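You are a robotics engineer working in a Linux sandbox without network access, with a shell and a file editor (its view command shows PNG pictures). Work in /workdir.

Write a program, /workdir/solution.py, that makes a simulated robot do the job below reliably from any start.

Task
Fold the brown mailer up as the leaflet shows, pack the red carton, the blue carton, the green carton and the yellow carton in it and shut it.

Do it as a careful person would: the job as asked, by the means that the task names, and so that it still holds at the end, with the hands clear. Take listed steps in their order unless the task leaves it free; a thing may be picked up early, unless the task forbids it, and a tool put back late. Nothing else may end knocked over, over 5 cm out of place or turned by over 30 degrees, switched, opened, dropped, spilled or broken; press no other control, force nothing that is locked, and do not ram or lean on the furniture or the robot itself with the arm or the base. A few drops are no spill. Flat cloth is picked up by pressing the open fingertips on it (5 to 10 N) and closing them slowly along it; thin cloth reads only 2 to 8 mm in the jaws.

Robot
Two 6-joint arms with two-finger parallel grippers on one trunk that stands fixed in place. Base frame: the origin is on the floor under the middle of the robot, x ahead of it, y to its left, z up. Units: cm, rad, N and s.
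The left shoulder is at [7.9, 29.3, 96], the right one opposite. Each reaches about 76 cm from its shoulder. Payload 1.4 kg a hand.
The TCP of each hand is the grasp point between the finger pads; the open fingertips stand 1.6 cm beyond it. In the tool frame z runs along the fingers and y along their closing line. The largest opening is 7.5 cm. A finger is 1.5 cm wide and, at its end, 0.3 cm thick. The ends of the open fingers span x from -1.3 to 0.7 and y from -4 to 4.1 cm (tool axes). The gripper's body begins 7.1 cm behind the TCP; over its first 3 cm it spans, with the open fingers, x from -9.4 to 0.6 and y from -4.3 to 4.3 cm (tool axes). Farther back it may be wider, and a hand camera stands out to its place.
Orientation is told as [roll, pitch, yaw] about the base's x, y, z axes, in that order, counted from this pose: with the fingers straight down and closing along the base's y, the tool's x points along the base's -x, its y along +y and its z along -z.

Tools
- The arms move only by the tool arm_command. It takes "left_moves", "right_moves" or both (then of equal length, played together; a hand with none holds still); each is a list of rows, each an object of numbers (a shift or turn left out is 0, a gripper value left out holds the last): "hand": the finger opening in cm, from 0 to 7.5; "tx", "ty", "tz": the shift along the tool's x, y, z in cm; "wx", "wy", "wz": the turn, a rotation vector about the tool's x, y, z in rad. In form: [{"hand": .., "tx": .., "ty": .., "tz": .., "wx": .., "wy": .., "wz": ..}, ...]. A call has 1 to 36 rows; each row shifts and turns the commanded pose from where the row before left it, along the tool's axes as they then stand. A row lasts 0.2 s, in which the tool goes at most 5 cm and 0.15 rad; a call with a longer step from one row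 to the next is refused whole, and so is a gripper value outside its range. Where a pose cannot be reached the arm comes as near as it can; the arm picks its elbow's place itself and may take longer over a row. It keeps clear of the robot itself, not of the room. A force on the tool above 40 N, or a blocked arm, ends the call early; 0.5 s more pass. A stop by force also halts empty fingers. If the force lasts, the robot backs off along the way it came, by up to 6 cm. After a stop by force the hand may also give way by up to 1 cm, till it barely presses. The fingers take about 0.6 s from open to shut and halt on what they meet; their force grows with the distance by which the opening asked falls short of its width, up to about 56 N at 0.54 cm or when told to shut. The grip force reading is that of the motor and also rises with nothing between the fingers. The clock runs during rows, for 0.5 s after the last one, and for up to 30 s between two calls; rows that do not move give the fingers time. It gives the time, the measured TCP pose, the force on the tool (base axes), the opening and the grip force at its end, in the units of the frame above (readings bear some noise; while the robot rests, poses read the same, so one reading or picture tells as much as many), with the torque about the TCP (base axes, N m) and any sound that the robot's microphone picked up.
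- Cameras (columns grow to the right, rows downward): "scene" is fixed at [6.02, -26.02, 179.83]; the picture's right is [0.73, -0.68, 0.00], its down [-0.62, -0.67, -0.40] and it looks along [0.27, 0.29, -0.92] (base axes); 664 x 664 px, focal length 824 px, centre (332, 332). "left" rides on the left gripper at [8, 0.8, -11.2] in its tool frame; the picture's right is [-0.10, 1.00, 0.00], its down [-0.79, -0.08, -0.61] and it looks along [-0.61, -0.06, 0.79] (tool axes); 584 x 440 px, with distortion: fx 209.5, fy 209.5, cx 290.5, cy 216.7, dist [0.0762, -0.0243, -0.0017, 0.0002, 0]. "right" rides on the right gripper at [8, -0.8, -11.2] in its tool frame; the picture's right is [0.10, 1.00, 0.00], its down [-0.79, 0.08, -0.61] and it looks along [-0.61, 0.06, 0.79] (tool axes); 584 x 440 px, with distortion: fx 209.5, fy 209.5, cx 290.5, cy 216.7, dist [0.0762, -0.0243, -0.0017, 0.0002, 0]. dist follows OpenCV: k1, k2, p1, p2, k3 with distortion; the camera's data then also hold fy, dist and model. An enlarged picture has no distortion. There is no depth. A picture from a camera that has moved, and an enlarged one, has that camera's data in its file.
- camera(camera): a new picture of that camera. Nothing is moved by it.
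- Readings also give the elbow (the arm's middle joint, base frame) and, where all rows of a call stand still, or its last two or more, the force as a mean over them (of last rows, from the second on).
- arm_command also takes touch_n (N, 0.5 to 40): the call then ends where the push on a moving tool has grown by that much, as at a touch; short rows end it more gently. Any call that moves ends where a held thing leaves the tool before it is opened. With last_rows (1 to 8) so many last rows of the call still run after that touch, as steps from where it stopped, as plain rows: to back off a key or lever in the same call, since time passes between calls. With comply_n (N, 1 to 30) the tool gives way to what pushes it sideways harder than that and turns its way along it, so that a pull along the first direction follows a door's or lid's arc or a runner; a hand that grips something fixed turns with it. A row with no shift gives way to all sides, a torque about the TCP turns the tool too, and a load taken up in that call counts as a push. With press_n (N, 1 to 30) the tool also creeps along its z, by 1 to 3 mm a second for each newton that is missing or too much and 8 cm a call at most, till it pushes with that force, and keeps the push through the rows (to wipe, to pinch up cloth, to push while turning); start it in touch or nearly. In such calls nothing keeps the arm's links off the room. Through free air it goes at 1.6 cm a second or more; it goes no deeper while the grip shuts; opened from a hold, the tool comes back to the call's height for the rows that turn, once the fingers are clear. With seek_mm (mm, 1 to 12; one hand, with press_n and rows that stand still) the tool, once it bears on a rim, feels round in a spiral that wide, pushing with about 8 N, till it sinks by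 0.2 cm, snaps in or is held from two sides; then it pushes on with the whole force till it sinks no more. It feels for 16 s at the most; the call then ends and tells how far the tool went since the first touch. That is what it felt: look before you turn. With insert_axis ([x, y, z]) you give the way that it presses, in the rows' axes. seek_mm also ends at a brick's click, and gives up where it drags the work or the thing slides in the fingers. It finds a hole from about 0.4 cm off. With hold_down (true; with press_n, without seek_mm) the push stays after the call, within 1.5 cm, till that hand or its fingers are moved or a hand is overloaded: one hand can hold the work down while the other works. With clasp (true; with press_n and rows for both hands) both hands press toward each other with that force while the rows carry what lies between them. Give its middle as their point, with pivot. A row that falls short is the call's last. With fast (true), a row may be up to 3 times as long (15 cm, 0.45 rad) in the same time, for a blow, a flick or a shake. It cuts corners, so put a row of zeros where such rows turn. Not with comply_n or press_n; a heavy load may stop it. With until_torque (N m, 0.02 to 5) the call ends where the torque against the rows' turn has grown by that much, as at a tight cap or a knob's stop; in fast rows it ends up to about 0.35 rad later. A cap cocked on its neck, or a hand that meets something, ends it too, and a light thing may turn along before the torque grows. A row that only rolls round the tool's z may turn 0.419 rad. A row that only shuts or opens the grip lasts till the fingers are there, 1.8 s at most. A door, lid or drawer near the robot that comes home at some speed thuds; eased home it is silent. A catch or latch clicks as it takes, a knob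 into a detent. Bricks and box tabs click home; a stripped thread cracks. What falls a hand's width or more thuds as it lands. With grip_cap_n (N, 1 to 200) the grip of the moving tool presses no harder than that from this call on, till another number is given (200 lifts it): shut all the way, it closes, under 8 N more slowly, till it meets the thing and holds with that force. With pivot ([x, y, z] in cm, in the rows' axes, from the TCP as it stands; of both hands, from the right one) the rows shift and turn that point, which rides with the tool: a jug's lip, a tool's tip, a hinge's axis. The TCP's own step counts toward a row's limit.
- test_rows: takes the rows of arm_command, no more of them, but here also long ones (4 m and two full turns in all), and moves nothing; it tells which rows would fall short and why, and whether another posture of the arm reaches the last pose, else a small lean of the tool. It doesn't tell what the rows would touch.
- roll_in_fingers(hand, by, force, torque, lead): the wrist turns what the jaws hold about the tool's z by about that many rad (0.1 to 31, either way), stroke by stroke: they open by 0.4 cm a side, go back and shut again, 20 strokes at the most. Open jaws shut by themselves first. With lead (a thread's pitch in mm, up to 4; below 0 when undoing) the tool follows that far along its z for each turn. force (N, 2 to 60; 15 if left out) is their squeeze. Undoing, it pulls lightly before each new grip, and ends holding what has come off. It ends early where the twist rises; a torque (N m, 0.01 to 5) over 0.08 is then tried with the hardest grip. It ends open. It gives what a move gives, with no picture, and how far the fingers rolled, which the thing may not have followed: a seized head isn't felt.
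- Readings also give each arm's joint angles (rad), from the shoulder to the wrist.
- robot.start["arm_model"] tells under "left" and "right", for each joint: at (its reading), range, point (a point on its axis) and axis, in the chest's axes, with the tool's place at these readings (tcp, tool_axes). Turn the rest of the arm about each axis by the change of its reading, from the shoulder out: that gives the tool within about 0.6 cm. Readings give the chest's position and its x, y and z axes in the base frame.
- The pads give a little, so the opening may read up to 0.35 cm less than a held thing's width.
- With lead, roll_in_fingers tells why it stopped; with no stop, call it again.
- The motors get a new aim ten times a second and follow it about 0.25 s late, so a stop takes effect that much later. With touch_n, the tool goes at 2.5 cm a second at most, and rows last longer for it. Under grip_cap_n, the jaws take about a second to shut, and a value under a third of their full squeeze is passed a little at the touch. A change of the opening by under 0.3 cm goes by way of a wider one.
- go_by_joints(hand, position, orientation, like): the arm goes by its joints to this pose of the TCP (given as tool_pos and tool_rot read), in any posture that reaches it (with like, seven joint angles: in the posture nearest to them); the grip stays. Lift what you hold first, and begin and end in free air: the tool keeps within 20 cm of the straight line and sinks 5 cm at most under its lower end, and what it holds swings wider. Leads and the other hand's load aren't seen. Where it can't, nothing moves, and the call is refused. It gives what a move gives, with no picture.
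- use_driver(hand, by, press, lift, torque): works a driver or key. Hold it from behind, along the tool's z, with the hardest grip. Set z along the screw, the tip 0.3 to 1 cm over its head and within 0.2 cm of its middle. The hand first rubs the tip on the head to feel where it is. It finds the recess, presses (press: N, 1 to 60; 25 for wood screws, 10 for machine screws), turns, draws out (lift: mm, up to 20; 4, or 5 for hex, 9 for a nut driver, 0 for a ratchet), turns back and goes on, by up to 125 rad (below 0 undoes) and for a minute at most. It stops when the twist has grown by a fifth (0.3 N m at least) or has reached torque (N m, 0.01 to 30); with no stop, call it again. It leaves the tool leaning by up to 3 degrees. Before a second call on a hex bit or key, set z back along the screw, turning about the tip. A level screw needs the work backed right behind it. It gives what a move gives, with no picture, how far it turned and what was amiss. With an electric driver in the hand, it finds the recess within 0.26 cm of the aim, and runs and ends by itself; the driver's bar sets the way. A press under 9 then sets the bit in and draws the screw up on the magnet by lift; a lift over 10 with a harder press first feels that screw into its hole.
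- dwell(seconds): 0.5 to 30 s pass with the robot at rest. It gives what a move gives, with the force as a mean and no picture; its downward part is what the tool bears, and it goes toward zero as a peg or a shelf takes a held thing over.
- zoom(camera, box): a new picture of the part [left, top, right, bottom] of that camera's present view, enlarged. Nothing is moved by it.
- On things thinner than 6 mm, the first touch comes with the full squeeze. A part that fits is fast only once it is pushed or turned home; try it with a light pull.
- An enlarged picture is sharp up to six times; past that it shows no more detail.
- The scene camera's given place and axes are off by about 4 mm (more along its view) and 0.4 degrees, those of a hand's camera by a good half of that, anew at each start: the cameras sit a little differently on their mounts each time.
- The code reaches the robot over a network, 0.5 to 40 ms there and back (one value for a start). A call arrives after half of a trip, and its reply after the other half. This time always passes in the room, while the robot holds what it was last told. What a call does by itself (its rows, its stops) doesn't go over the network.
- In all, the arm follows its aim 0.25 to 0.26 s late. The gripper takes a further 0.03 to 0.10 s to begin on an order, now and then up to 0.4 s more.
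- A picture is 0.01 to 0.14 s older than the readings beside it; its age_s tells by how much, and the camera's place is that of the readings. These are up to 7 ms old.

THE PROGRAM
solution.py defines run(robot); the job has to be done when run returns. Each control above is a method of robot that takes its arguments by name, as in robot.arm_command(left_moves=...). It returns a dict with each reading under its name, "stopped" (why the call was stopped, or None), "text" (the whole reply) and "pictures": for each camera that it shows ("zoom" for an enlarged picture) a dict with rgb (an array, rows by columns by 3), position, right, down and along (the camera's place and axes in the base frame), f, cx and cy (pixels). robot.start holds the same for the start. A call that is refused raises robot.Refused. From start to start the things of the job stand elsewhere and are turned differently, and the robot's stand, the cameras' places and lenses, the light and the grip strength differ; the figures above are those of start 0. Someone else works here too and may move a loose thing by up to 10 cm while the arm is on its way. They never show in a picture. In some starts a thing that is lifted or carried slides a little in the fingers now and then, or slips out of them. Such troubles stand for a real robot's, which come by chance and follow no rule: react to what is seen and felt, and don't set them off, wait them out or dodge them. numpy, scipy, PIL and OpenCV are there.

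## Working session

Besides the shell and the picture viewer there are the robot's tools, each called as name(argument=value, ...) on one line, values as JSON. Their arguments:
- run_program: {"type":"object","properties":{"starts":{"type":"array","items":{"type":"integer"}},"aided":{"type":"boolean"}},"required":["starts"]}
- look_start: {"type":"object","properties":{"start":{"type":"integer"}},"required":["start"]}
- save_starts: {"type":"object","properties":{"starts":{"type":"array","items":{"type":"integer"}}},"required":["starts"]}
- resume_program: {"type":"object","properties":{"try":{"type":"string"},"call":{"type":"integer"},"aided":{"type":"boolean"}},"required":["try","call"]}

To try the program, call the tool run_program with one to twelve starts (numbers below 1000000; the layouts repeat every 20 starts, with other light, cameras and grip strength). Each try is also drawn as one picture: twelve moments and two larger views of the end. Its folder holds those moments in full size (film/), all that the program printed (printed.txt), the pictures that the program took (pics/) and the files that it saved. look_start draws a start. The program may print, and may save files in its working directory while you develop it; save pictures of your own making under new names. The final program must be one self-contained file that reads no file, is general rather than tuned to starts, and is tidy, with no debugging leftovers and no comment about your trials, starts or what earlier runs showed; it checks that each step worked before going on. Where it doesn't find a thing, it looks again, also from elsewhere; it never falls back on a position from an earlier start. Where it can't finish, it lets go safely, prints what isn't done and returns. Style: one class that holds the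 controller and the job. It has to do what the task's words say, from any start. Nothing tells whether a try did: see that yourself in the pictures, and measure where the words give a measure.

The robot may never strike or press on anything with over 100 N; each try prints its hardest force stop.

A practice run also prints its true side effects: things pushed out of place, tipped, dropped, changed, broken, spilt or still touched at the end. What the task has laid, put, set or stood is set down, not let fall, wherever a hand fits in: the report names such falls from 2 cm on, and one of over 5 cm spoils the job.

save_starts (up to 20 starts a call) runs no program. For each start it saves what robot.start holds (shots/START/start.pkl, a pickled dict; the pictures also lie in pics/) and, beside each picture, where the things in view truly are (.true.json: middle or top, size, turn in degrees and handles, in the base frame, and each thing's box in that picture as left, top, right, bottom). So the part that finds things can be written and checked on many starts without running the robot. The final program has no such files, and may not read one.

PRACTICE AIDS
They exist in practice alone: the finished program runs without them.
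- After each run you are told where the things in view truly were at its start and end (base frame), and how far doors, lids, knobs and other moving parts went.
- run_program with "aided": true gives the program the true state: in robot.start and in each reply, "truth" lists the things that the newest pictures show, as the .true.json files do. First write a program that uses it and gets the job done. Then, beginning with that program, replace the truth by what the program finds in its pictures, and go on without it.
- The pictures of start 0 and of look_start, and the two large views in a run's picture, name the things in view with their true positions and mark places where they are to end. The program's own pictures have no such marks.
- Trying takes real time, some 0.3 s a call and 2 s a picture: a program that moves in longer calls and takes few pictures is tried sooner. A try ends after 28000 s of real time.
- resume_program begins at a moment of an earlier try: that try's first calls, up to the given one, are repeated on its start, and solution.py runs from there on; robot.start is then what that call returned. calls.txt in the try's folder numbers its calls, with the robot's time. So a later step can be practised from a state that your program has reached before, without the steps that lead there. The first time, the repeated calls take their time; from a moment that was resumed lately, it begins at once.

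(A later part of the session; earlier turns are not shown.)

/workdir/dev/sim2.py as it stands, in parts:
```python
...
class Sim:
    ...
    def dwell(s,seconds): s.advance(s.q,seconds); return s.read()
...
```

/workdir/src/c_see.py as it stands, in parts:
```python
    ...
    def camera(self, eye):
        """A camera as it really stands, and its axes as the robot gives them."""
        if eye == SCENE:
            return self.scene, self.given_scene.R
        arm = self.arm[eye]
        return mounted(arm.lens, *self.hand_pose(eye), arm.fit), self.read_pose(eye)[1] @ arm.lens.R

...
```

View /tmp/m2.png

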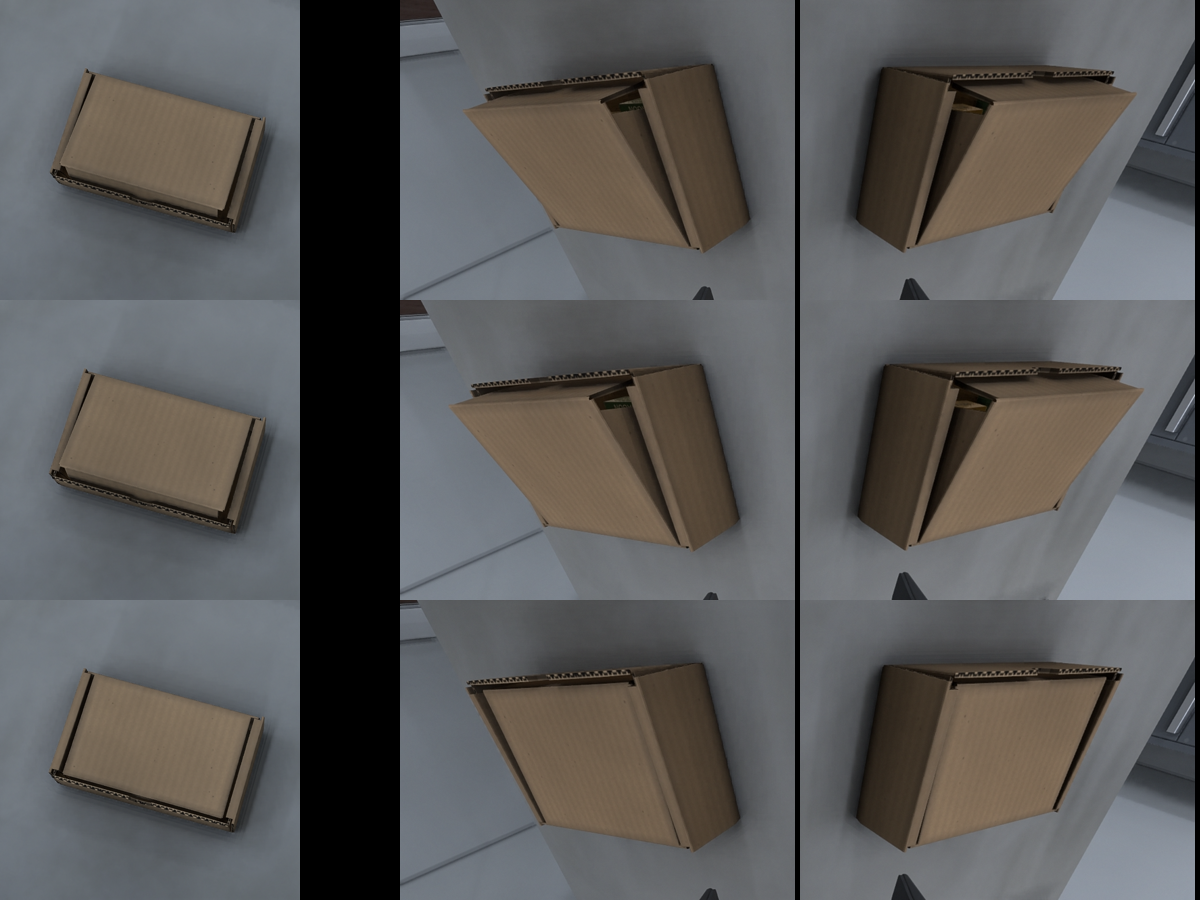

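```bash
cd /workdir && cat src/z_dev.py | head -150; cat src/build.py
```

```text
# ======================================================================== DEV
import pickle, sys, base64, traceback, os
np.set_printoptions(suppress=True, linewidth=250, precision=2)
TN = {'front wall': 'front', 'back wall': 'back', 'lid': 'lid', 'tuck flap': 'tuck'}
SH = {'base': 'tip', 'front': 'F', 'back': 'B', 'lid': 'Lid', 'tuck': 'T'}
for s_ in SIDES:
    for a_, b_, c_ in (('front ear', 'front ear', 'fe'), ('back ear', 'back ear', 'be'), ('outer wall', 'outer', 'o'), ('wall top', 'top', 't'), ('inner wall', 'inner', 'i'), ('lid wing', 'wing', 'w')):
        TN[NAME[s_] + ' ' + a_] = (b_, s_); SH[b_, s_] = NAME[s_][0].upper() + c_
fm = lambda v, d=1: ','.join('%.*f' % (d, x + 0) for x in v)
class Tap:
    def __init__(t, r, job): t.r = r; t.job = job; t.start = r.start; t.Refused = r.Refused; t.n = 0
    def __getattr__(t, k):
        def f(**kw):
            t.n += 1; out = getattr(t.r, k)(**kw); t.job.absorb(out); t.job.keep(k, kw, out); return out
        return f
class Dev(MailerJob):
    def __init__(s, robot):
        s.log = open('log.txt', 'w'); s.T = dict(fold=dict.fromkeys(HINGES, 0.), cartons={}); s.shown = dict(s.T['fold']); s.recs = []; s.stand_in = type(robot).__name__ == 'Sim'
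        tap = Tap(robot, s)
        if STATE:
            d = pickle.loads(base64.b64decode(STATE)); tap.n = d.pop('n'); s.__dict__.update(thaw(d)); s.robot = tap
            for a in s.arm.values(): vars(a).setdefault('adrift', False)
        else: MailerJob.__init__(s, tap)
        s.absorb(robot.start)
    def say(s, *a): print(*a, file=s.log, flush=True)
    def absorb(s, out):
        s.fresh = set()
        for t in out.get('truth', []):
            if t['name'] == 'brown mailer': s.T['raw'] = vec(*t['centre'][:2], (t['yaw'] + 180) % 180 - 90)
            if 'map' in s.T and 'centre' in t and 'yaw' in t:
                (a, A), (b, B) = map(frame, s.T['map']); t = dict(t, centre=(a + A @ B.T @ (t['centre'] - b)).tolist(), yaw=t['yaw'] + s.T['map'][0][2] - s.T['map'][1][2])
            if t['name'] == 'brown mailer': s.T['box'] = vec(*t['centre'][:2], (t['yaw'] + 180) % 180 - 90); s.T['z'] = t['centre'][2] - 74; s.T['tilt'] = s.T['fold']['base'] = t['tilt']; s.fresh.add('box')
            elif 'now' in t: s.T['fold'][TN[t['name'][13:]]] = t['now']; s.fresh.add(TN[t['name'][13:]]); s.T.setdefault('when', {})[TN[t['name'][13:]]] = s.robot.n
            elif t['name'].endswith('carton'): s.T['cartons'][t['name'][:-7]] = t
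    def keep(s, k, kw, out):
        if k in ('zoom', 'camera') and out.get('pictures') and SAVE:
            pic = dict(list(out['pictures'].values())[0]); pic['rgb'] = cv2.imencode('.png', pic['rgb'])[1]
            os.makedirs('rec', exist_ok=True); pickle.dump(dict(n=s.robot.n, k=k, kw=kw, pic=pic, truth=out.get('truth'), T=s.T, state=s.frozen()), open('rec/%04d.pkl' % s.robot.n, 'wb'))
    def tr(s, full=False):
        if 'box' not in s.T: return ''
        o = 'box %s/%.0f' % (fm(s.T['box']), s.T['tilt'])
        for k, a in list(s.T['fold'].items())[1:]:
            if abs(a - s.shown[k]) > 2 or (full and abs(a) > 1.5): o += ' %s=%.0f' % (SH[k], a); s.shown[k] = a
        return o
    def caller(s):
        f = sys._getframe(2)
        while f.f_code.co_name in ('go', 'move', 'settle'): f = f.f_back
        return f.f_code.co_name
    def move(s, ways, **kw):
        h = list(ways)[0]
        if s.caller() in SPLIT and len(ways) == 1 and len(ways[h]) > 1:
            for w in ways[h][:-1]: s.move({h: [w]}, **dict(kw, wait=0)); PICS and s.view(SCENE, corners(frame(s.box)[0] + 10 * Z, vec(9, 14, 12)))
            return s.move({h: ways[h][-1:]}, **kw)
        try: MailerJob.move(s, ways, **kw)
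        finally:
            h = list(ways)[0]; L = s.reading; a = s.aim(h).p; F = s.to_box(h, frame(s.box)[0] + L[NAME[h] + '_contact_force']).p; st = s.solve(h, *s.arm[h].aim[:2], s.arm[h].q)[1]
            s.say('%d %.0f %s %s @%s e%s F%s w%.2f' % (s.robot.n, L['t'], s.caller(), NAME[h][0], fm(a), fm(s.tip(h) - a), fm(F, 0), s.width(h)), 'STRAIN%d' % st if st > 4 else '', s.tr())
            if s.stand_in and s.caller() in SNAP: s.robot.r.snap(s.caller())
    def play(s, rows, options):
        out = MailerJob.play(s, rows, options); x = [l for l in s.reading['text'].split('\n') if 'heard' in l or 'HIT' in l]
        s.absorb(s.reading)
        if out[0] or x: s.say('  !!', (out[0] or '').replace("(the readings are from after the stop)", "")[:150], *x)
        return out
    def frozen(s):
        return freeze({k: v for k, v in s.__dict__.items() if k not in ('log', 'recs', 'robot', 'stand_in', 'steps')} | dict(n=s.robot.n, reading={k: v for k, v in s.reading.items() if k != 'pictures'}))
    def mark(s, name):
        pickle.dump(s.frozen(), open('state_%s.pkl' % name, 'wb')); s.say('== MARK', name, 'call', s.robot.n, 't', s.reading['t'], s.tr(True))
        if s.stand_in: s.robot.r.dump(name)
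    def until(s, what, *a, **k):
        s.say('--', what); MailerJob.until(s, what, *a, **k)
    def blind(s): return s.stand_in and not RENDER
    def true_cartons(s):
        return {c: Block(vec(*t['centre'][:2], t['yaw']), CARTON) for c, t in s.T['cartons'].items()}
    def survey(s):
        if not s.blind(): return MailerJob.survey(s)
        s.box = s.T['box']; s.cartons = s.true_cartons(); o, A = frame(s.box)
        P = np.vstack([o + p.outline @ A.T for p in PANELS.values()] + [block_points(c) for c in s.cartons.values()])[:, :2]; s.table = np.array([P.min(0), P.max(0)]); s.leaflet = vec(s.box[0] + 31, s.box[1]); s.lead = s.lead_hand(); s.choose_work_place()
    def look(s, *hinges):
        s.asked = hinges; s.looks = getattr(s, 'looks', 0) + 1
        if s.blind(): s.robot.zoom()
        elif TRUTH: s.mailer_views(s.state(), 3)
        else:
            n0 = s.robot.n; pri = dict(s.fold)
            try: MailerJob.look(s, *hinges)
            except InterruptedError:
                if not GUARD: s.say('  GUARD LOST', n0 + 1); raise
                s.say('  GUARD lost')
            if s.robot.n - n0 > 3: s.say('  WIDE look', n0 + 1, s.robot.n - n0)
        if TRUTH or s.blind(): s.box = s.T['box'] + NOISE * np.random.randn(3) * [.1, .1, .5]; s.fold.update(s.T['fold']); s.say('  look', s.tr(), *['[%s=%.0f%s]' % (SH[h], s.fold[h], '' if s.robot.n - s.T.get('when', {}).get(h, 0) < 4 else '?') for h in hinges])
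        else:
            new = lambda h: h == 'base' or s.T.get('when', {}).get(h, 0) > n0
            s.say('  look', n0 + 1, fm(s.box), *['[%s=%.0f]' % (SH[h], s.fold[h]) for h in hinges], *(['| err', fm(s.box - s.T['box'])] + ['%s%+.0f%s' % (SH[h], s.fold[h] - a, '' if new(h) else '?') for h, a in s.T['fold'].items() if abs(s.fold[h] - a) > (2 if h in hinges else 5) and (new(h) or h in hinges)] if 'box' in s.T else []))
            if 'box' in s.T:
                bad = [h for h, a in s.T['fold'].items() if new(h) and abs(s.fold[h] - a) > (25 if h[0] in ('top', 'inner') else 12)]
                far = np.abs((s.box - s.T['box']) * [1, 1, .25]).max() > .8
                if bad or far: s.say('  GUARD', n0 + 1, 'pose' * bool(far), *['%s %.0f>%.0f(%.0f)' % (SH[h], pri[h], s.fold[h], s.T['fold'][h]) for h in bad])
                if far and GUARD: s.box = s.T['box']
                if GUARD: s.fold.update({h: s.T['fold'][h] for h in s.T['fold'] if h in bad or (far and new(h))})
    def find_cartons(s, *a):
        if s.blind(): s.look(); s.cartons = s.true_cartons()
        else: MailerJob.find_cartons(s, *a)
        s.say('  cartons', *['%s %s/%.0f' % (c, fm(s.to_box(1, frame(b.pose)[0]).p[:2]), (b.pose[2] - s.box[2]) % 180) for c, b in s.cartons.items()])
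    def see_carton(s, eye, colour, guess):
        if s.blind(): return 0, s.true_cartons()[colour]
        m, b = MailerJob.see_carton(s, eye, colour, guess)
        if b: s.say('  see', NAME[eye], '%.2f' % m, s.cerr(colour, b), '' if b.size[2] == 2 else 'TIPPED')
        return m, b
    def cerr(s, c, b):
        if c not in s.T['cartons']: return c + ' ?'
        e = b.pose - s.true_cartons()[c].pose; e[2] = (e[2] + 90) % 180 - 90; return c + ' ' + fm(e)
    def find_blank(s, *a):
        MailerJob.find_blank(s, *a); s.say('  blank', fm(s.box, 2), s.tr(), 'leaflet', s.leaflet)
        if 'raw' in s.T: s.T['map'] = s.box.copy(), s.T['raw']; s.T['box'] = s.box.copy()
    def calibrate(s, h):
        global fit_arm; keep = fit_arm; got = []
        def spy(arm, sg): got[:] = sg; return keep(arm, sg)
        fit_arm = spy
        try: ok = MailerJob.calibrate(s, h)
        finally: fit_arm = keep
        arm = s.arm[h]; E = []
        for q, seen in got:
            p, R = true_pose(arm, q, arm.fit); c = mounted(arm.lens, p, R, arm.fit); W = seen.R @ c.R.T; E.append(np.r_[seen.p + W @ (p - c.p) - p, np.degrees(rotation_vector(W))])
        s.say('  CAL', NAME[h], len(got), 'rms', fm(np.std(E, 0), 2), 'fit', fm(arm.fit, 1)); return ok
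    def view(s, eye, points=None):
        f = sys._getframe(1); who = []
        while f.f_back: who.append(f.f_code.co_name); f = f.f_back
        s.why = dict(eye=eye, who=who, hinges=getattr(s, 'asked', ())); return MailerJob.view(s, eye, points)
def freeze(x):
    if isinstance(x, SimpleNamespace): return ('__ns', freeze(vars(x)))
    if hasattr(x, '_fields'): return ('__nt', type(x).__name__, [freeze(v) for v in x])
    if isinstance(x, dict): return {k: freeze(v) for k, v in x.items()}
    return [freeze(v) for v in x] if isinstance(x, list) else x
def thaw(x):
    if isinstance(x, tuple) and len(x) and isinstance(x[0], str):
        if x[0] == '__ns': return SimpleNamespace(**thaw(x[1]))
        if x[0] == '__nt': return globals()[x[1]](*thaw(x[2]))
    if isinstance(x, dict): return {k: thaw(v) for k, v in x.items()}
    return [thaw(v) for v in x] if isinstance(x, list) else x
GUARD = False; ANCHOR = False; SPLIT = (); PICS = False; RENDER = False; STATE = None; TRUTH = True; SAVE = True; NOISE = 0; SNAP = (); FIRST = 0; LAST = 9; EXTRA = None
def run(robot):
    j = Dev(robot); globals()['print'] = lambda *a, **k: __import__('builtins').print(*a, **(k or dict(file=j.log, flush=True)))
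    try:
        if ANCHOR: [j.anchor(h) for h in SIDES if not j.arm[h].holds]
        steps = [(name, lambda k=k, step=step: (step(), j.mark(k + 1))) for k, (name, step) in list(enumerate(j.steps()))[FIRST:LAST]]
        j.steps = lambda: steps; j.run()
        if EXTRA: EXTRA(j)
    except Exception:
        j.say('FAILED', ''.join(traceback.format_exc().splitlines(True)[-1 if sys.exc_info()[0] is RuntimeError else -8:]))
"""build.py [final | key=value ...]  (state=path embeds a saved state; x=file appends a file)"""
import sys,base64,pickle
def build(args):
    src=''.join(open('/workdir/src/'+f+'.py').read() for f in 'a_head a_model a_see b_ctrl c_see d_fold e_pack f_lid g_job'.split())
    if 'final' in args: return src
    src+=open('/workdir/src/z_dev.py').read()
    for a in args:
        k,v=a.split('=',1)
        src+='STATE=%r\n'%base64.b64encode(pickle.dumps(pickle.load(open(v,'rb'))['state']) if '/rec/' in v else open(v,'rb').read()).decode() if k=='state' else open(v).read() if k=='x' else a+'\n'
    return src
if __name__=='__main__': s=build(sys.argv[1:]); compile(s,'s','exec'); open('/workdir/solution.py','w').write(s)
```

```bash
cd /workdir && cat > solution.py <<'E'
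def lid(r):
    return [(t['name'][13:], round(t['now'],2)) for t in r.get('truth', []) if 'now' in t and t['name'][13:] in ('lid','tuck flap','front wall','back wall','left lid wing','right lid wing')]
def run(robot):
    r = robot.camera(camera='scene'); print(lid(r))
    for k in range(4):
        robot.dwell(seconds=30)
        r = robot.camera(camera='scene'); print(lid(r))
E
```

```text
(no output)
```

resume_program(try="089_start243", call=635, aided=true)

```text
start 243: the program ran to its end; ended at 1068 s after 9 calls; force stops 0; side effects: none; picture: runs/090_start243/film.png
truly, at the start (base frame, cm): brown mailer middle [33.4, 13.6, 74.1], turned -90.0 degrees; red carton middle [42.4, 36.0, 75.0], turned 20.0 degrees; brown mailer inside top [33.8, 13.6, 74.3], turned -90.0 degrees; blue carton middle [49.9, -8.8, 75.0], turned -11.0 degrees; green carton middle [50.6, 34.1, 75.0], turned 70.0 degrees; yellow carton middle [55.6, -0.5, 75.0], turned 110.0 degrees; brown mailer left front ear middle [25.6, 24.3, 74.1], turned to -0.0 degrees (shut 90.0, open 0.0); brown mailer left wall top middle [33.3, 28.3, 74.1], turned to -0.0 degrees (shut 90.0, open 0.0); brown mailer left inner wall middle [33.3, 31.3, 74.1], turned to -0.0 degrees (shut 90.0, open 0.0); brown mailer left outer wall middle [33.3, 25.2, 74.1], turned to -0.0 degrees (shut 90.0, open 0.0); brown mailer left back ear middle [41.1, 24.4, 74.1], turned to 0.0 degrees (shut 90.0, open 0.0); brown mailer front wall middle [25.5, 13.6, 74.1], turned to 0.0 degrees (shut 90.0, open 0.0); brown mailer back wall middle [41.3, 13.6, 74.1], turned to -0.0 degrees (shut 90.0, open 0.0); brown mailer left lid wing middle [49.0, 23.4, 74.1], turned to 0.0 degrees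 (shut 90.0, open 0.0); brown mailer right front ear middle [25.7, 2.8, 74.1], turned to -0.0 degrees (shut 90.0, open 0.0); brown mailer lid middle [49.0, 13.7, 74.1], turned to -0.0 degrees (shut 90.0, open 0.0)
truly, at the end (base frame, cm): brown mailer middle [37.5, 6.5, 74.1], turned -88.0 degrees; red carton middle [39.8, 10.2, 75.3], turned -90.0 degrees; brown mailer inside top [37.9, 6.5, 74.3], turned -88.0 degrees; blue carton middle [40.8, 2.6, 75.3], turned -90.0 degrees; green carton middle [35.4, 10.3, 75.3], turned -90.0 degrees; yellow carton middle [36.4, 3.0, 75.3], turned 92.0 degrees; brown mailer right wall top middle [37.8, -2.0, 79.7], turned to 82.9 degrees (shut 90.0, open 0.0); brown mailer left wall top middle [37.3, 15.0, 79.7], turned to 80.5 degrees (shut 90.0, open 0.0); brown mailer right outer wall middle [37.8, -2.3, 76.9], turned to 89.5 degrees (shut 90.0, open 0.0); brown mailer left outer wall middle [37.3, 15.4, 76.9], turned to 89.6 degrees (shut 90.0, open 0.0); brown mailer right front ear middle [34.7, -2.1, 76.9], turned to 89.4 degrees (shut 90.0, open 0.0); brown mailer right inner wall middle [37.8, -1.6, 77.1], turned to 96.2 degrees (shut 90.0, open 0.0); brown mailer left inner wall middle [37.3, 14.7, 77.1], turned to 98.7 degrees (shut 90.0, open 0.0); brown mailer right lid wing middle [37.8, -1.0, 77.4], turned to 94.6 degrees (shut 90.0, open 0.0); brown mailer right back ear middle [40.6, -1.9, 76.7], turned to 89.5 degrees (shut 90.0, open 0.0); brown mailer left back ear middle [40.1, 15.1, 76.7], turned to 89.5 degrees (shut 90.0, open 0.0)
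truly, parts that move: brown mailer left front ear turns from 90 (shut) to 0 (open) degrees: -0 at the start, -30.3 to 147.1 on the way, 89.4 at the end; brown mailer left wall top turns from 90 (shut) to 0 (open) degrees: -0 at the start, -0 to 98.8 on the way, 80.5 at the end; brown mailer left inner wall turns from 90 (shut) to 0 (open) degrees: -0 at the start, -0 to 111.2 on the way, 98.7 at the end; brown mailer left outer wall turns from 90 (shut) to 0 (open) degrees: -0 at the start, -0 to 90.5 on the way, 89.6 at the end; brown mailer left back ear turns from 90 (shut) to 0 (open) degrees: 0 at the start, -20.7 to 140.6 on the way, 89.5 at the end; brown mailer front wall turns from 90 (shut) to 0 (open) degrees: 0 at the start, 0 to 149.3 on the way, 85.8 at the end; brown mailer back wall turns from 90 (shut) to 0 (open) degrees: -0 at the start, -0.1 to 152 on the way, 91.4 at the end; brown mailer left lid wing turns from 90 (shut) to 0 (open) degrees: 0 at the start, 0 to 163.7 on the way, 94.2 at the end
[('right lid wing', 94.6)]
[('right lid wing', 94.6)]
[('right lid wing', 94.6)]
[('right lid wing', 94.6)]
[('right lid wing', 94.6)]
```

```bash
cd /workdir && cp solution_v087.txt solution.py && for d in runs/08[56]_start*; do echo -n "$d: "; awk '/-- tucking/{f=1} f' $d/log.txt | grep -o "\[Lid=[0-9]*\] \[T=[0-9]*\]" | tr '\n' ' '; awk '/-- folding the tuck/{f=1} /-- lowering/{f=0} f' $d/log.txt | grep -o "\[\(T\|Lw\|Rw\)=[0-9]*\]" | tr '\n' ' ';  awk '/-- lowering/{f=1} /-- tucking/{f=0} f' $d/log.txt | grep -o "\[\(T\|Lid\)=[0-9]*\]" | tr '\n' ' '; echo; done; awk '/-- lowering/{f=1} f' runs/086_start170/log.txt | cut -c1-150 | tail -45; grep -l "sprung" runs/*/log.txt runs/*/printed.txt
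```

```text
runs/085_start116: [Lid=92] [T=88] [Lid=93] [T=86] [T=70] [Lw=92] [Rw=100] [Lid=31] [T=67] 
runs/085_start124: [Lid=96] [T=90] [Lid=93] [T=98] [T=59] [Lw=95] [Rw=101] [Lid=31] [T=67] 
runs/085_start138: [Lid=100] [T=90] [Lid=96] [T=148] [T=68] [Lw=97] [Rw=90] [Lid=31] [T=67] 
runs/085_start143: [Lid=69] [T=96] [Lid=93] [T=99] [T=67] [Lw=95] [Rw=96] [Lid=31] [T=67] 
runs/085_start144: [Lid=94] [T=87] [Lid=93] [T=92] [T=69] [Lw=96] [Rw=94] [Lid=30] [T=70] 
runs/085_start149: [Lid=91] [T=89] [Lid=92] [T=90] [T=57] [Lw=97] [Rw=96] [Lid=32] [T=66] 
runs/085_start157: [Lid=92] [T=89] [Lid=92] [T=87] [T=63] [Lw=96] [Rw=99] [Lid=31] [T=69] 
runs/085_start40: [Lid=95] [T=90] [Lid=93] [T=100] [T=64] [Lw=93] [Rw=96] [Lid=29] [T=66] 
runs/085_start52: [Lid=94] [T=90] [Lid=93] [T=92] [T=70] [Lw=96] [Rw=96] [Lid=31] [T=71] 
runs/085_start80: [Lid=95] [T=90] [Lid=93] [T=87] [T=60] [Lw=100] [Rw=96] [Lid=31] [T=67] 
runs/085_start91: [Lid=93] [T=88] [Lid=93] [T=83] [T=72] [Lw=97] [Rw=96] [Lid=30] [T=72] 
runs/085_start99: [Lid=93] [T=96] [Lid=93] [T=95] [T=63] [Lw=97] [Rw=96] [Lid=31] [T=65] 
runs/086_start160: [Lid=96] [T=90] [Lid=93] [T=90] [T=63] [Lw=92] [Rw=96] [Lid=30] [T=63] 
runs/086_start161: [Lid=93] [T=83] [Lid=94] [T=87] [T=65] [Lw=93] [Rw=97] [Lid=32] [T=65] 
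runs/086_start162: [Lid=94] [T=81] [Lid=95] [T=87] [T=70] [Lw=96] [Rw=94] [Lid=31] [T=68] 
runs/086_start163: [Lid=92] [T=88] [Lid=92] [T=84] [T=68] [Lw=97] [Rw=94] [Lid=30] [T=68] 
runs/086_start165: [Lid=96] [T=90] [Lid=92] [T=95] [T=68] [Lw=93] [Rw=96] [Lid=33] [T=68] 
runs/086_start166: [Lid=96] [T=81] [Lid=95] [T=87] [T=71] [Lw=93] [Rw=97] [Lid=30] [T=73] 
runs/086_start167: [Lid=93] [T=87] [Lid=93] [T=87] [T=65] [Lw=93] [Rw=96] [Lid=30] [T=67] 
runs/086_start168: [Lid=96] [T=87] [Lid=96] [T=90] [T=67] [Lw=96] [Rw=94] [Lid=29] [T=69] 
runs/086_start170: [Lid=92] [T=88] [Lid=92] [T=88] [T=70] [Lw=93] [Rw=95] [Lid=32] [T=69] 
runs/086_start172: [Lid=96] [T=136] [Lid=96] [T=90] [T=68] [Lw=91] [Rw=96] [Lid=31] [T=66] 
runs/086_start173: [Lid=96] [T=96] [Lid=95] [T=86] [T=69] [Lw=93] [Rw=97] [Lid=31] [T=69] 
runs/086_start174: [Lid=87] [T=91] [Lid=93] [T=85] [T=69] [Lw=96] [Rw=93] [Lid=30] [T=67] 
604 919 withdraw l @-1.0,-1.5,19.0 e0.2,-0.2,-0.0 F-1,-0,-2 w5.00  box 37.6,2.9,2.8/0 Lid=31 T=70
605 923 withdraw l @0.4,24.0,14.0 e0.1,0.2,-0.1 F-4,-2,-1 w7.49  box 37.6,2.9,2.8/0
  look 607 37.5,3.1,2.5 [Lid=32] [T=69] | err -0.1,0.1,-0.4
-- tucking the lid in
611 930 approach r @8.5,0.0,2.2 e-0.4,-0.0,-0.1 F-4,0,1 w0.00  box 37.6,2.9,2.8/0
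612 931 tuck_in r @6.0,0.0,2.2 e-0.1,-0.1,-0.2 F4,-1,-2 w0.00  box 37.5,2.9,2.8/0
613 935 approach l @-0.5,-1.5,18.4 e0.1,-0.0,0.0 F-4,2,-0 w5.72  box 37.5,2.9,2.8/0
614 937 tuck_in l @-0.5,-1.5,13.4 e-0.3,0.3,-0.1 F-1,1,3 w5.72  box 37.5,2.9,2.8/0 T=78
615 938 tuck_in l @-1.8,-1.5,11.5 e0.4,-0.0,0.1 F-5,2,0 w6.11  box 37.5,2.9,2.8/0 Lid=38 T=81
616 940 tuck_in l @-1.8,-1.5,11.5 e0.0,0.0,0.1 F-4,2,-0 w6.03  box 37.5,2.9,2.8/0 T=79
617 941 tuck_in l @-2.6,-1.5,10.4 e-0.5,0.2,-0.1 F2,-2,1 w6.03  box 37.2,3.0,2.8/0 Lid=51 T=76
618 942 tuck_in l @-2.6,-1.5,10.4 e-0.3,0.2,-0.2 F2,-3,1 w6.03  box 37.2,3.0,2.8/0 T=82
619 942 tuck_in l @-2.6,-1.5,10.4 e-0.1,0.2,-0.2 F-2,1,-1 w6.03  box 37.2,3.0,2.8/0 T=86
620 943 tuck_in l @-2.4,-1.5,10.1 e0.3,0.2,-0.1 F2,-2,2 w6.03  box 37.6,3.0,2.8/0 Lid=48 T=94
621 944 tuck_in l @-2.4,-1.5,10.1 e0.4,0.1,-0.1 F2,-3,0 w6.03  box 37.6,3.0,2.8/0
622 945 tuck_in l @-2.4,-1.5,10.1 e0.4,0.2,-0.1 F2,-2,1 w6.03  box 37.6,3.0,2.8/0
623 946 tuck_in l @-2.1,-1.5,9.8 e-0.1,0.2,-0.1 F2,-3,-1 w5.30  box 37.6,3.0,2.8/0 Lid=51 T=99
624 947 tuck_in l @-1.9,-1.5,9.7 e0.2,0.2,-0.1 F1,-2,1 w5.07  box 37.7,3.0,2.8/0 T=110
625 948 tuck_in l @-1.8,-1.5,9.4 e0.2,0.2,-0.1 F-0,-1,2 w4.44  box 37.7,3.0,2.8/0 T=118
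626 948 tuck_in l @-2.0,-1.5,9.0 e0.2,0.2,0.0 F1,-2,2 w4.44  box 37.7,3.0,2.8/0 Lid=54
627 950 tuck_in l @-2.3,-1.5,8.4 e0.5,0.1,0.2 F-0,-1,4 w3.97  box 37.7,3.0,2.8/0 Lid=59 T=124
628 950 tuck_in l @-2.3,-1.5,8.4 e0.4,0.0,0.2 F2,-2,3 w3.99  box 37.7,3.0,2.8/0
629 951 tuck_in l @-2.3,-1.5,8.4 e0.4,-0.1,0.1 F2,-2,2 w3.99  box 37.7,3.0,2.8/0
630 952 tuck_in l @-2.6,-1.5,7.6 e0.3,-0.0,0.2 F2,-2,2 w3.99  box 37.7,3.0,2.8/0 Lid=66
631 953 tuck_in l @-2.6,-1.5,7.6 e0.3,-0.0,0.1 F1,-1,2 w4.00  box 37.7,3.0,2.8/0
632 954 tuck_in l @-2.6,-1.5,7.6 e0.3,-0.0,0.1 F1,-2,3 w4.00  box 37.7,3.0,2.8/0
633 956 tuck_in l @-3.3,-1.5,7.3 e0.6,-0.1,0.2 F-1,3,3 w4.71  box 37.7,3.0,2.8/0 Lid=71 T=105
634 960 tuck_in l @-4.2,-1.5,6.8 e1.0,-0.1,-0.1 F-1,1,4 w5.63  box 37.7,3.0,2.8/0 Lid=91 T=88
635 961 withdraw l @-4.2,-1.5,6.8 e0.9,-0.2,-0.1 F3,-0,3 w5.63  box 37.7,3.0,2.8/0
636 963 withdraw l @-2.6,-1.5,16.6 e0.1,-0.0,-0.3 F-0,0,-3 w7.49  box 37.7,3.0,2.8/0
637 967 withdraw l @1.0,24.0,14.0 e-0.1,0.1,-0.2 F-3,-1,-0 w7.49  box 37.7,3.0,2.8/0
  look 638 37.7,3.2,2.2 [Lid=92] [T=88] | err 0.1,0.2,-0.6
640 970 withdraw r @8.5,-0.0,2.2 e0.3,-0.0,0.1 F-5,1,2 w0.00  box 37.7,3.0,2.8/0
641 972 withdraw r @-0.9,24.0,14.0 e0.0,-0.3,-0.1 F3,0,-2 w7.50  box 37.7,3.0,2.8/0
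  look 642 37.7,3.1,2.0 | err 0.0,0.1,-0.8
645 976 approach l @-2.0,-1.5,14.0 e-0.2,0.1,0.0 F-3,3,-0 w0.00  box 37.7,3.0,2.8/0
646 977 press_lid l @-1.9,-1.5,9.6 e-0.3,0.3,0.0 F-1,0,1 w0.00  box 37.7,3.0,2.8/0
647 984 press_lid l @-2.9,-1.5,5.8 e-0.1,0.5,-0.1 F2,1,14 w0.00  box 37.7,3.0,2.8/0
648 985 withdraw l @-2.9,-1.5,5.8 e-0.1,0.5,-0.0 F-3,5,3 w0.00  box 37.7,3.0,2.8/0
649 987 withdraw l @-2.0,-1.5,14.0 e0.2,0.1,-0.1 F0,-1,-2 w0.00  box 37.7,3.0,2.8/0
650 989 withdraw l @0.8,24.0,14.0 e-0.3,0.1,-0.3 F-3,-1,-1 w7.47  box 37.7,3.0,2.8/0
  look 651 37.6,3.0,1.9 [Lid=92] [T=88] | err -0.1,-0.0,-0.9
== MARK 9 call 653 t 988.8 box 37.7,3.0,2.8/0 F=86 B=91 Lid=91 T=88 Lfe=89 Lbe=90 Lo=90 Lt=81 Li=98 Lw=94 Rfe=89 Rbe=90 Ro=90 Rt=80 Ri=99 Rw=94
The mailer is folded, packed and shut.
END box 37.7,3.0,2.8/0 F=86 B=91 Lid=91 T=88 Lfe=89 Lbe=90 Lo=90 Lt=81 Li=98 Lw=94 Rfe=89 Rbe=90 Ro=90 Rt=80 Ri=99 Rw=94
runs/079_start40/log.txt
runs/089_start243/printed.txt
```

```bash
cd /workdir && tail -22 runs/085_start143/log.txt | cut -c1-150; grep -n -B12 -A3 sprung runs/079_start40/log.txt | cut -c1-150 | head -40
```

```text
608 882 tuck_in l @-2.3,-1.5,8.4 e0.6,0.1,0.2 F-1,2,2 w3.98  box 37.5,7.6,2.6/0
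609 882 tuck_in l @-2.6,-1.5,7.6 e0.2,0.1,-0.1 F2,-2,2 w4.01  box 37.4,7.7,2.6/0 Lid=66 T=122
610 884 tuck_in l @-3.3,-1.5,7.3 e0.7,0.1,0.2 F-2,2,4 w4.76  box 37.5,7.6,2.6/0 T=104
611 889 tuck_in l @-4.2,-1.5,6.8 e1.1,-0.0,0.8 F-0,5,25 w5.62  box 37.5,7.6,2.6/0 Lid=76 T=98
612 890 withdraw l @-4.2,-1.5,6.8 e1.2,-0.1,0.8 F-1,4,21 w5.63  box 37.5,7.6,2.6/0 Rw=95
613 892 withdraw l @-2.6,-1.5,16.6 e0.2,-0.2,-0.2 F-0,-0,-1 w7.49  box 37.5,7.6,2.6/0 Lid=67 Rw=93
614 896 withdraw l @1.0,24.0,14.0 e0.2,0.1,0.1 F-3,-1,-0 w7.49  box 37.5,7.6,2.6/0
  WIDE look 615 6
  look 615 37.3,7.8,2.2 [Lid=69] [T=96] | err -0.2,0.2,-0.3 Lid+2 T-4?
621 905 withdraw r @8.5,0.0,2.2 e0.2,-0.0,0.3 F-4,1,2 w0.01  box 37.5,7.6,2.6/0
622 907 withdraw r @-0.9,24.0,14.0 e0.0,-0.3,0.1 F3,0,-0 w7.49  box 37.5,7.6,2.6/0
  look 623 37.4,7.6,2.4 | err -0.1,0.0,-0.2
626 911 approach l @-2.0,-1.5,14.0 e-0.3,0.1,0.2 F-3,1,-0 w0.00  box 37.5,7.6,2.6/0
627 912 press_lid l @-1.7,-1.5,9.7 e-0.2,0.1,0.1 F-0,1,3 w0.00  box 37.5,7.6,2.6/0
628 919 press_lid l @-2.8,-1.5,6.0 e0.1,0.1,-0.3 F1,-1,8 w0.00  box 37.5,7.6,2.6/0 Lid=91 T=88
629 920 withdraw l @-2.8,-1.5,6.0 e0.0,0.0,-0.3 F-1,1,0 w0.00  box 37.5,7.6,2.6/0
630 922 withdraw l @-2.0,-1.5,14.0 e0.3,-0.0,-0.4 F0,-1,-2 w0.00  box 37.5,7.6,2.6/0
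631 924 withdraw l @1.0,24.0,14.0 e0.4,0.5,-0.0 F-4,-1,-1 w7.51  box 37.5,7.6,2.6/0
  look 632 37.3,7.5,2.1 [Lid=93] [T=99] | err -0.2,-0.1,-0.4 T+11?
== MARK 9 call 634 t 924.2 box 37.5,7.6,2.6/0 F=86 B=91 Lid=91 T=88 Lfe=89 Lbe=90 Lo=90 Lt=81 Li=98 Lw=94 Rfe=89 Rbe=90 Ro=90 Rt=82 Ri=97 Rw=92
The mailer is folded, packed and shut.
END box 37.5,7.6,2.6/0 F=86 B=91 Lid=91 T=88 Lfe=89 Lbe=90 Lo=90 Lt=81 Li=98 Lw=94 Rfe=89 Rbe=90 Ro=90 Rt=82 Ri=97 Rw=92
587-680 980 withdraw r @1.3,24.0,14.0 e0.0,0.2,0.1 F-0,-1,1 w7.45  box 34.4,-0.2,-3.0/0
588-  look 681 34.3,-0.2,-3.1 [Lid=69] [T=94] | err -0.1,0.0,-0.1 T-4? Lt-7 Li+7
589-683 982 withdraw l @8.6,-0.0,2.2 e0.4,-0.2,0.2 F-3,0,3 w0.00  box 34.4,-0.2,-3.0/0
590-684 985 withdraw l @-1.3,24.0,14.0 e0.3,-0.3,0.2 F2,0,0 w7.44  box 34.4,-0.2,-3.0/0
591-  look 685 34.4,-0.0,-2.7 | err -0.0,0.2,0.3 Lt-7 Li+7
592-688 988 approach r @-2.0,-1.5,14.0 e0.0,-0.0,0.5 F-3,3,-1 w0.00  box 34.4,-0.2,-3.0/0
593-689 989 press_lid r @-1.9,-1.5,9.6 e-0.0,0.1,0.3 F-1,1,1 w0.00  box 34.4,-0.2,-3.0/0
594-690 997 press_lid r @-2.9,-1.5,5.9 e-0.1,0.3,1.1 F4,5,28 w0.00  box 34.3,-0.2,-3.0/0 Lid=76 T=97 Lw=95
595-691 998 withdraw r @-2.9,-1.5,5.9 e0.1,0.1,1.5 F4,7,26 w0.00  box 34.3,-0.2,-3.0/0
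596-692 999 withdraw r @-2.0,-1.5,14.0 e0.0,-0.1,0.0 F-1,-1,-2 w0.00  box 34.3,-0.2,-3.0/0 Lid=67 Lw=93
597-693 1001 withdraw r @1.1,24.0,14.0 e0.3,0.3,0.0 F-3,0,-0 w7.51  box 34.3,-0.2,-3.0/0
598-  look 694 34.3,0.0,-2.5 [Lid=69] [T=92] | err 0.0,0.2,0.5 T-6? Lt-7 Li+7 Rw+6
599:shut the lid: the lid has sprung open
600--- lowering the lid
601--- tucking the lid in
602-697 1006 approach r @-2.0,-1.5,14.0 e0.3,0.1,0.3 F-3,1,-0 w0.00  box 34.3,-0.2,-3.0/0
603-698 1007 press_lid r @-1.9,-1.5,9.5 e0.0,0.3,0.2 F-0,-0,1 w0.00  box 34.3,-0.2,-3.0/0
604-699 1015 press_lid r @-2.9,-1.5,5.8 e-0.0,0.5,1.1 F3,6,28 w0.00  box 34.3,-0.2,-3.0/0 Lid=76 Lw=96
605-700 1016 withdraw r @-2.9,-1.5,5.8 e0.2,0.3,1.5 F3,7,28 w0.00  box 34.3,-0.1,-3.0/0
606-701 1017 withdraw r @-2.0,-1.5,14.0 e0.3,-0.1,0.1 F-0,-0,-2 w0.00  box 34.3,-0.1,-3.0/0 Lid=67 Lw=93
607-702 1020 withdraw r @1.1,24.0,14.0 e0.4,0.2,0.2 F-3,-0,-0 w7.52  box 34.3,-0.1,-3.0/0
608-  look 703 34.3,0.1,-2.5 [Lid=69] [T=92] | err -0.0,0.2,0.5 T-7? Lt-7 Li+7 Rw+6
609:shut the lid: the lid has sprung open
610--- lowering the lid
611--- tucking the lid in
612-706 1024 approach r @-2.0,-1.5,14.0 e0.3,-0.1,0.5 F-2,2,0 w0.01  box 34.3,-0.1,-3.0/0
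613-707 1025 press_lid r @-1.9,-1.5,9.5 e-0.1,0.4,0.4 F0,-1,2 w0.01  box 34.3,-0.1,-3.0/0
614-708 1033 press_lid r @-2.9,-1.5,5.8 e-0.0,0.5,1.1 F3,6,28 w0.01  box 34.3,-0.1,-3.0/0 Lid=76 Lw=96
615-709 1034 withdraw r @-2.9,-1.5,5.8 e-0.0,0.4,1.4 F5,6,28 w0.01  box 34.3,-0.1,-3.0/0
616-710 1035 withdraw r @-2.0,-1.5,14.0 e0.3,-0.1,-0.1 F-0,-2,-1 w0.01  box 34.3,-0.1,-3.0/0 Lid=67 Lw=93
617-711 1037 withdraw r @1.0,24.0,14.0 e0.3,0.3,-0.0 F-3,-1,0 w7.47  box 34.3,-0.1,-3.0/0
618-  look 712 34.3,0.2,-2.6 [Lid=68] [T=92] | err -0.0,0.3,0.4 T-6? Lt-7 Li+7 Rw+7
619:shut the lid: the lid has sprung open
620--- lowering the lid
621--- tucking the lid in
622-715 1042 approach r @-2.0,-1.5,14.0 e0.0,0.0,0.5 F-3,3,-1 w0.00  box 34.3,-0.1,-3.0/0
```

```bash
cd /workdir && cat dev/sights.py; cat /tmp/res.py; ls /tmp/sights; grep -n "fold_front\|crease \|folding the front$" runs/088_start211/log.txt | cut -c1-140 | sed -n 1,60p
```

```text
"sights.py PATTERN : recomputes the calibration sightings of runs -> /tmp/sights/RUN.pkl"
from rec import *
import os
from multiprocessing import Pool
def one(d):
    out='/tmp/sights/'+os.path.basename(d)+'.pkl'
    if os.path.exists(out): return
    S={1:[],-1:[]}; A={}
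    for f in sorted(glob.glob(d+'/rec/00[0-7]*.pkl')):
        r=raw(f)
        if r['state']['why']['who'][0]!='calibrate': continue
        j,v=load(r); s=j.why['eye']
        _,(v,),((m,n),)=fit_edges([v],j.state(),0*j.state(),(2,6),(4,3,2,1.4,1,.6,.4,.4))
        if m>max(.85*n,70): S[s].append((j.read_joints(s),v.camera,r['n'],m,n)); A[s]=j.arm[s]
    pickle.dump(freeze(dict(S={s:[list(x) for x in S[s]] for s in S},A=A,box=j.box)),open(out,'wb'))
if __name__=='__main__':
    os.makedirs('/tmp/sights',exist_ok=True); Pool(2).map(one,[d for p in sys.argv[1:] for d in glob.glob('/workdir/runs/%s_*'%p)])
import sys; sys.path.insert(0,'/workdir/dev')
from rec import *
D=thaw(pickle.load(open('/tmp/sights/%s.pkl'%sys.argv[1],'rb'))); s=int(sys.argv[2]); arm=D['A'][s]; S=D['S'][s]; arm.fit=np.zeros(24)
for _ in range(4): arm.fit=fit_arm(arm,[x[:2] for x in S])
print(fm(arm.fit))
for q,seen,n,m,k in S:
    p,R=true_pose(arm,q,arm.fit); c=mounted(arm.lens,p,R,arm.fit); W=seen.R@c.R.T
    print(n,m,k,'q',fm(q,2),'tq',fm((joint_error(arm,q,np.zeros(24))/FLEX)[3:],2),'e',fm(seen.p+W@(p-c.p)-p,2),fm(np.degrees(rotation_vector(W)),2),'p',fm(p,0))
079_start20.pkl
079_start33.pkl
079_start40.pkl
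079_start43.pkl
079_start44.pkl
079_start48.pkl
079_start55.pkl
085_start116.pkl
085_start124.pkl
085_start138.pkl
085_start143.pkl
085_start144.pkl
085_start149.pkl
085_start157.pkl
085_start40.pkl
085_start52.pkl
085_start80.pkl
085_start91.pkl
085_start99.pkl
086_start160.pkl
086_start161.pkl
086_start162.pkl
086_start163.pkl
086_start165.pkl
086_start166.pkl
086_start167.pkl
086_start168.pkl
086_start170.pkl
086_start172.pkl
086_start173.pkl
086_start174.pkl
088_start211.pkl
97:132 174 crease l @2.3,-3.0,3.2 e-1.7,0.3,0.8 F-1,1,12 w0.02  box 38.5,4.2,0.3/0 B=144 Lid=8 Rbe=-16
98:133 176 crease l @1.9,-3.0,2.6 e-1.8,0.1,0.7 F1,-0,18 w0.02  box 38.5,4.2,0.3/0 B=150 Lid=12 Rbe=-30
99:134 178 crease l @1.8,-3.0,2.5 e-1.8,0.2,0.7 F-0,-0,12 w0.02  box 38.5,4.2,0.3/0 B=153 Lid=9 Rbe=-42
100:135 180 crease l @1.8,-3.0,2.5 e-1.5,0.1,0.6 F-5,3,7 w0.02  box 38.5,4.2,0.3/0 Lid=4 Rbe=-45
101:136 181 crease l @1.8,-3.0,2.5 e-1.5,0.2,0.6 F-0,2,5 w0.02  box 38.5,4.2,0.3/0
133:-- folding the front
138:178 246 fold_front l @-9.5,-3.5,2.4 e-0.2,0.2,-0.1 F-1,4,2 w0.00  box 38.7,4.1,0.3/0
139:179 249 fold_front l @-2.3,-3.5,3.6 e-0.3,0.2,-0.2 F-6,2,3 w0.00  box 39.3,4.1,-1.7/0 F=132
140:181 251 crease l @-1.9,-3.5,3.4 e-1.0,0.1,-0.1 F-6,0,8 w0.00  box 39.3,4.1,-1.7/0 F=138 Lfe=-4 Rfe=-4
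141:182 253 crease l @-2.1,-3.5,3.6 e-0.8,-0.0,-0.3 F-1,-2,9 w0.00  box 39.3,4.1,-1.7/0 Lfe=-6 Rfe=-6
142:183 255 crease l @-2.2,-3.5,3.6 e-1.1,0.2,-0.7 F-3,-2,10 w0.00  box 39.3,4.1,-1.7/0
143:184 257 crease l @-2.2,-3.5,3.7 e-1.5,0.6,-1.0 F-3,-3,13 w0.00  box 39.3,4.1,-1.7/0 F=140 Lfe=-9 Rfe=-9
144:185 259 crease l @-2.3,-3.5,3.8 e-2.9,3.1,-2.0 F-3,-1,2 w0.00  box 39.4,4.1,-1.7/0 F=102 Lfe=-1 Rfe=-1
157:201 288 fold_front l @-7.5,-3.5,4.4 e-0.3,0.3,-0.3 F1,0,2 w0.01  box 39.5,4.1,-1.7/0
158:202 290 fold_front l @-2.3,-3.5,3.6 e0.0,0.0,0.1 F-7,2,7 w0.01  box 39.5,4.1,-1.7/0 F=138
159:204 292 crease l @-1.9,-3.5,3.4 e-0.2,0.0,0.1 F-6,1,11 w0.01  box 39.5,4.1,-1.7/0 F=143 Lfe=-13 Rfe=-13
160:205 294 crease l @-1.8,-3.5,3.2 e-0.1,-0.1,-0.0 F-5,0,16 w0.01  box 39.5,4.1,-1.7/0 F=147 Lfe=-22 Rfe=-22
161:206 296 crease l @-1.6,-3.5,3.0 e-0.0,-0.2,-0.0 F-5,-1,23 w0.01  box 39.5,4.1,-1.7/0 F=151 Lfe=-34 Rfe=-34
162:207 298 crease l @-1.5,-3.5,2.7 e-0.1,-0.1,-0.3 F-5,-2,23 w0.01  box 39.5,4.1,-1.7/0 F=158 Lfe=-57 Rfe=-57
163:208 300 crease l @-1.3,-3.5,2.3 e-0.3,-0.0,-0.4 F-5,-3,26 w0.01  box 39.5,4.1,-1.7/0 F=163 Lfe=-78 Rfe=-78
164:209 302 crease l @-1.3,-3.5,2.3 e-0.0,-0.2,-0.2 F-5,-3,21 w0.01  box 39.5,4.1,-1.7/0
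165:210 304 crease l @-1.3,-3.5,2.3 e-0.1,-0.2,-0.1 F-4,-0,17 w0.01  box 39.5,4.1,-1.7/0
166:211 306 crease l @-1.3,-3.5,2.3 e-0.1,-0.1,-0.1 F-2,-2,14 w0.01  box 39.5,4.1,-1.7/0
167:212 308 fold_front l @-7.5,-3.5,4.5 e-0.4,0.4,-0.3 F2,-3,-2 w0.01  box 39.5,4.1,-1.7/0 F=97 Lfe=-44 Rfe=-44
```

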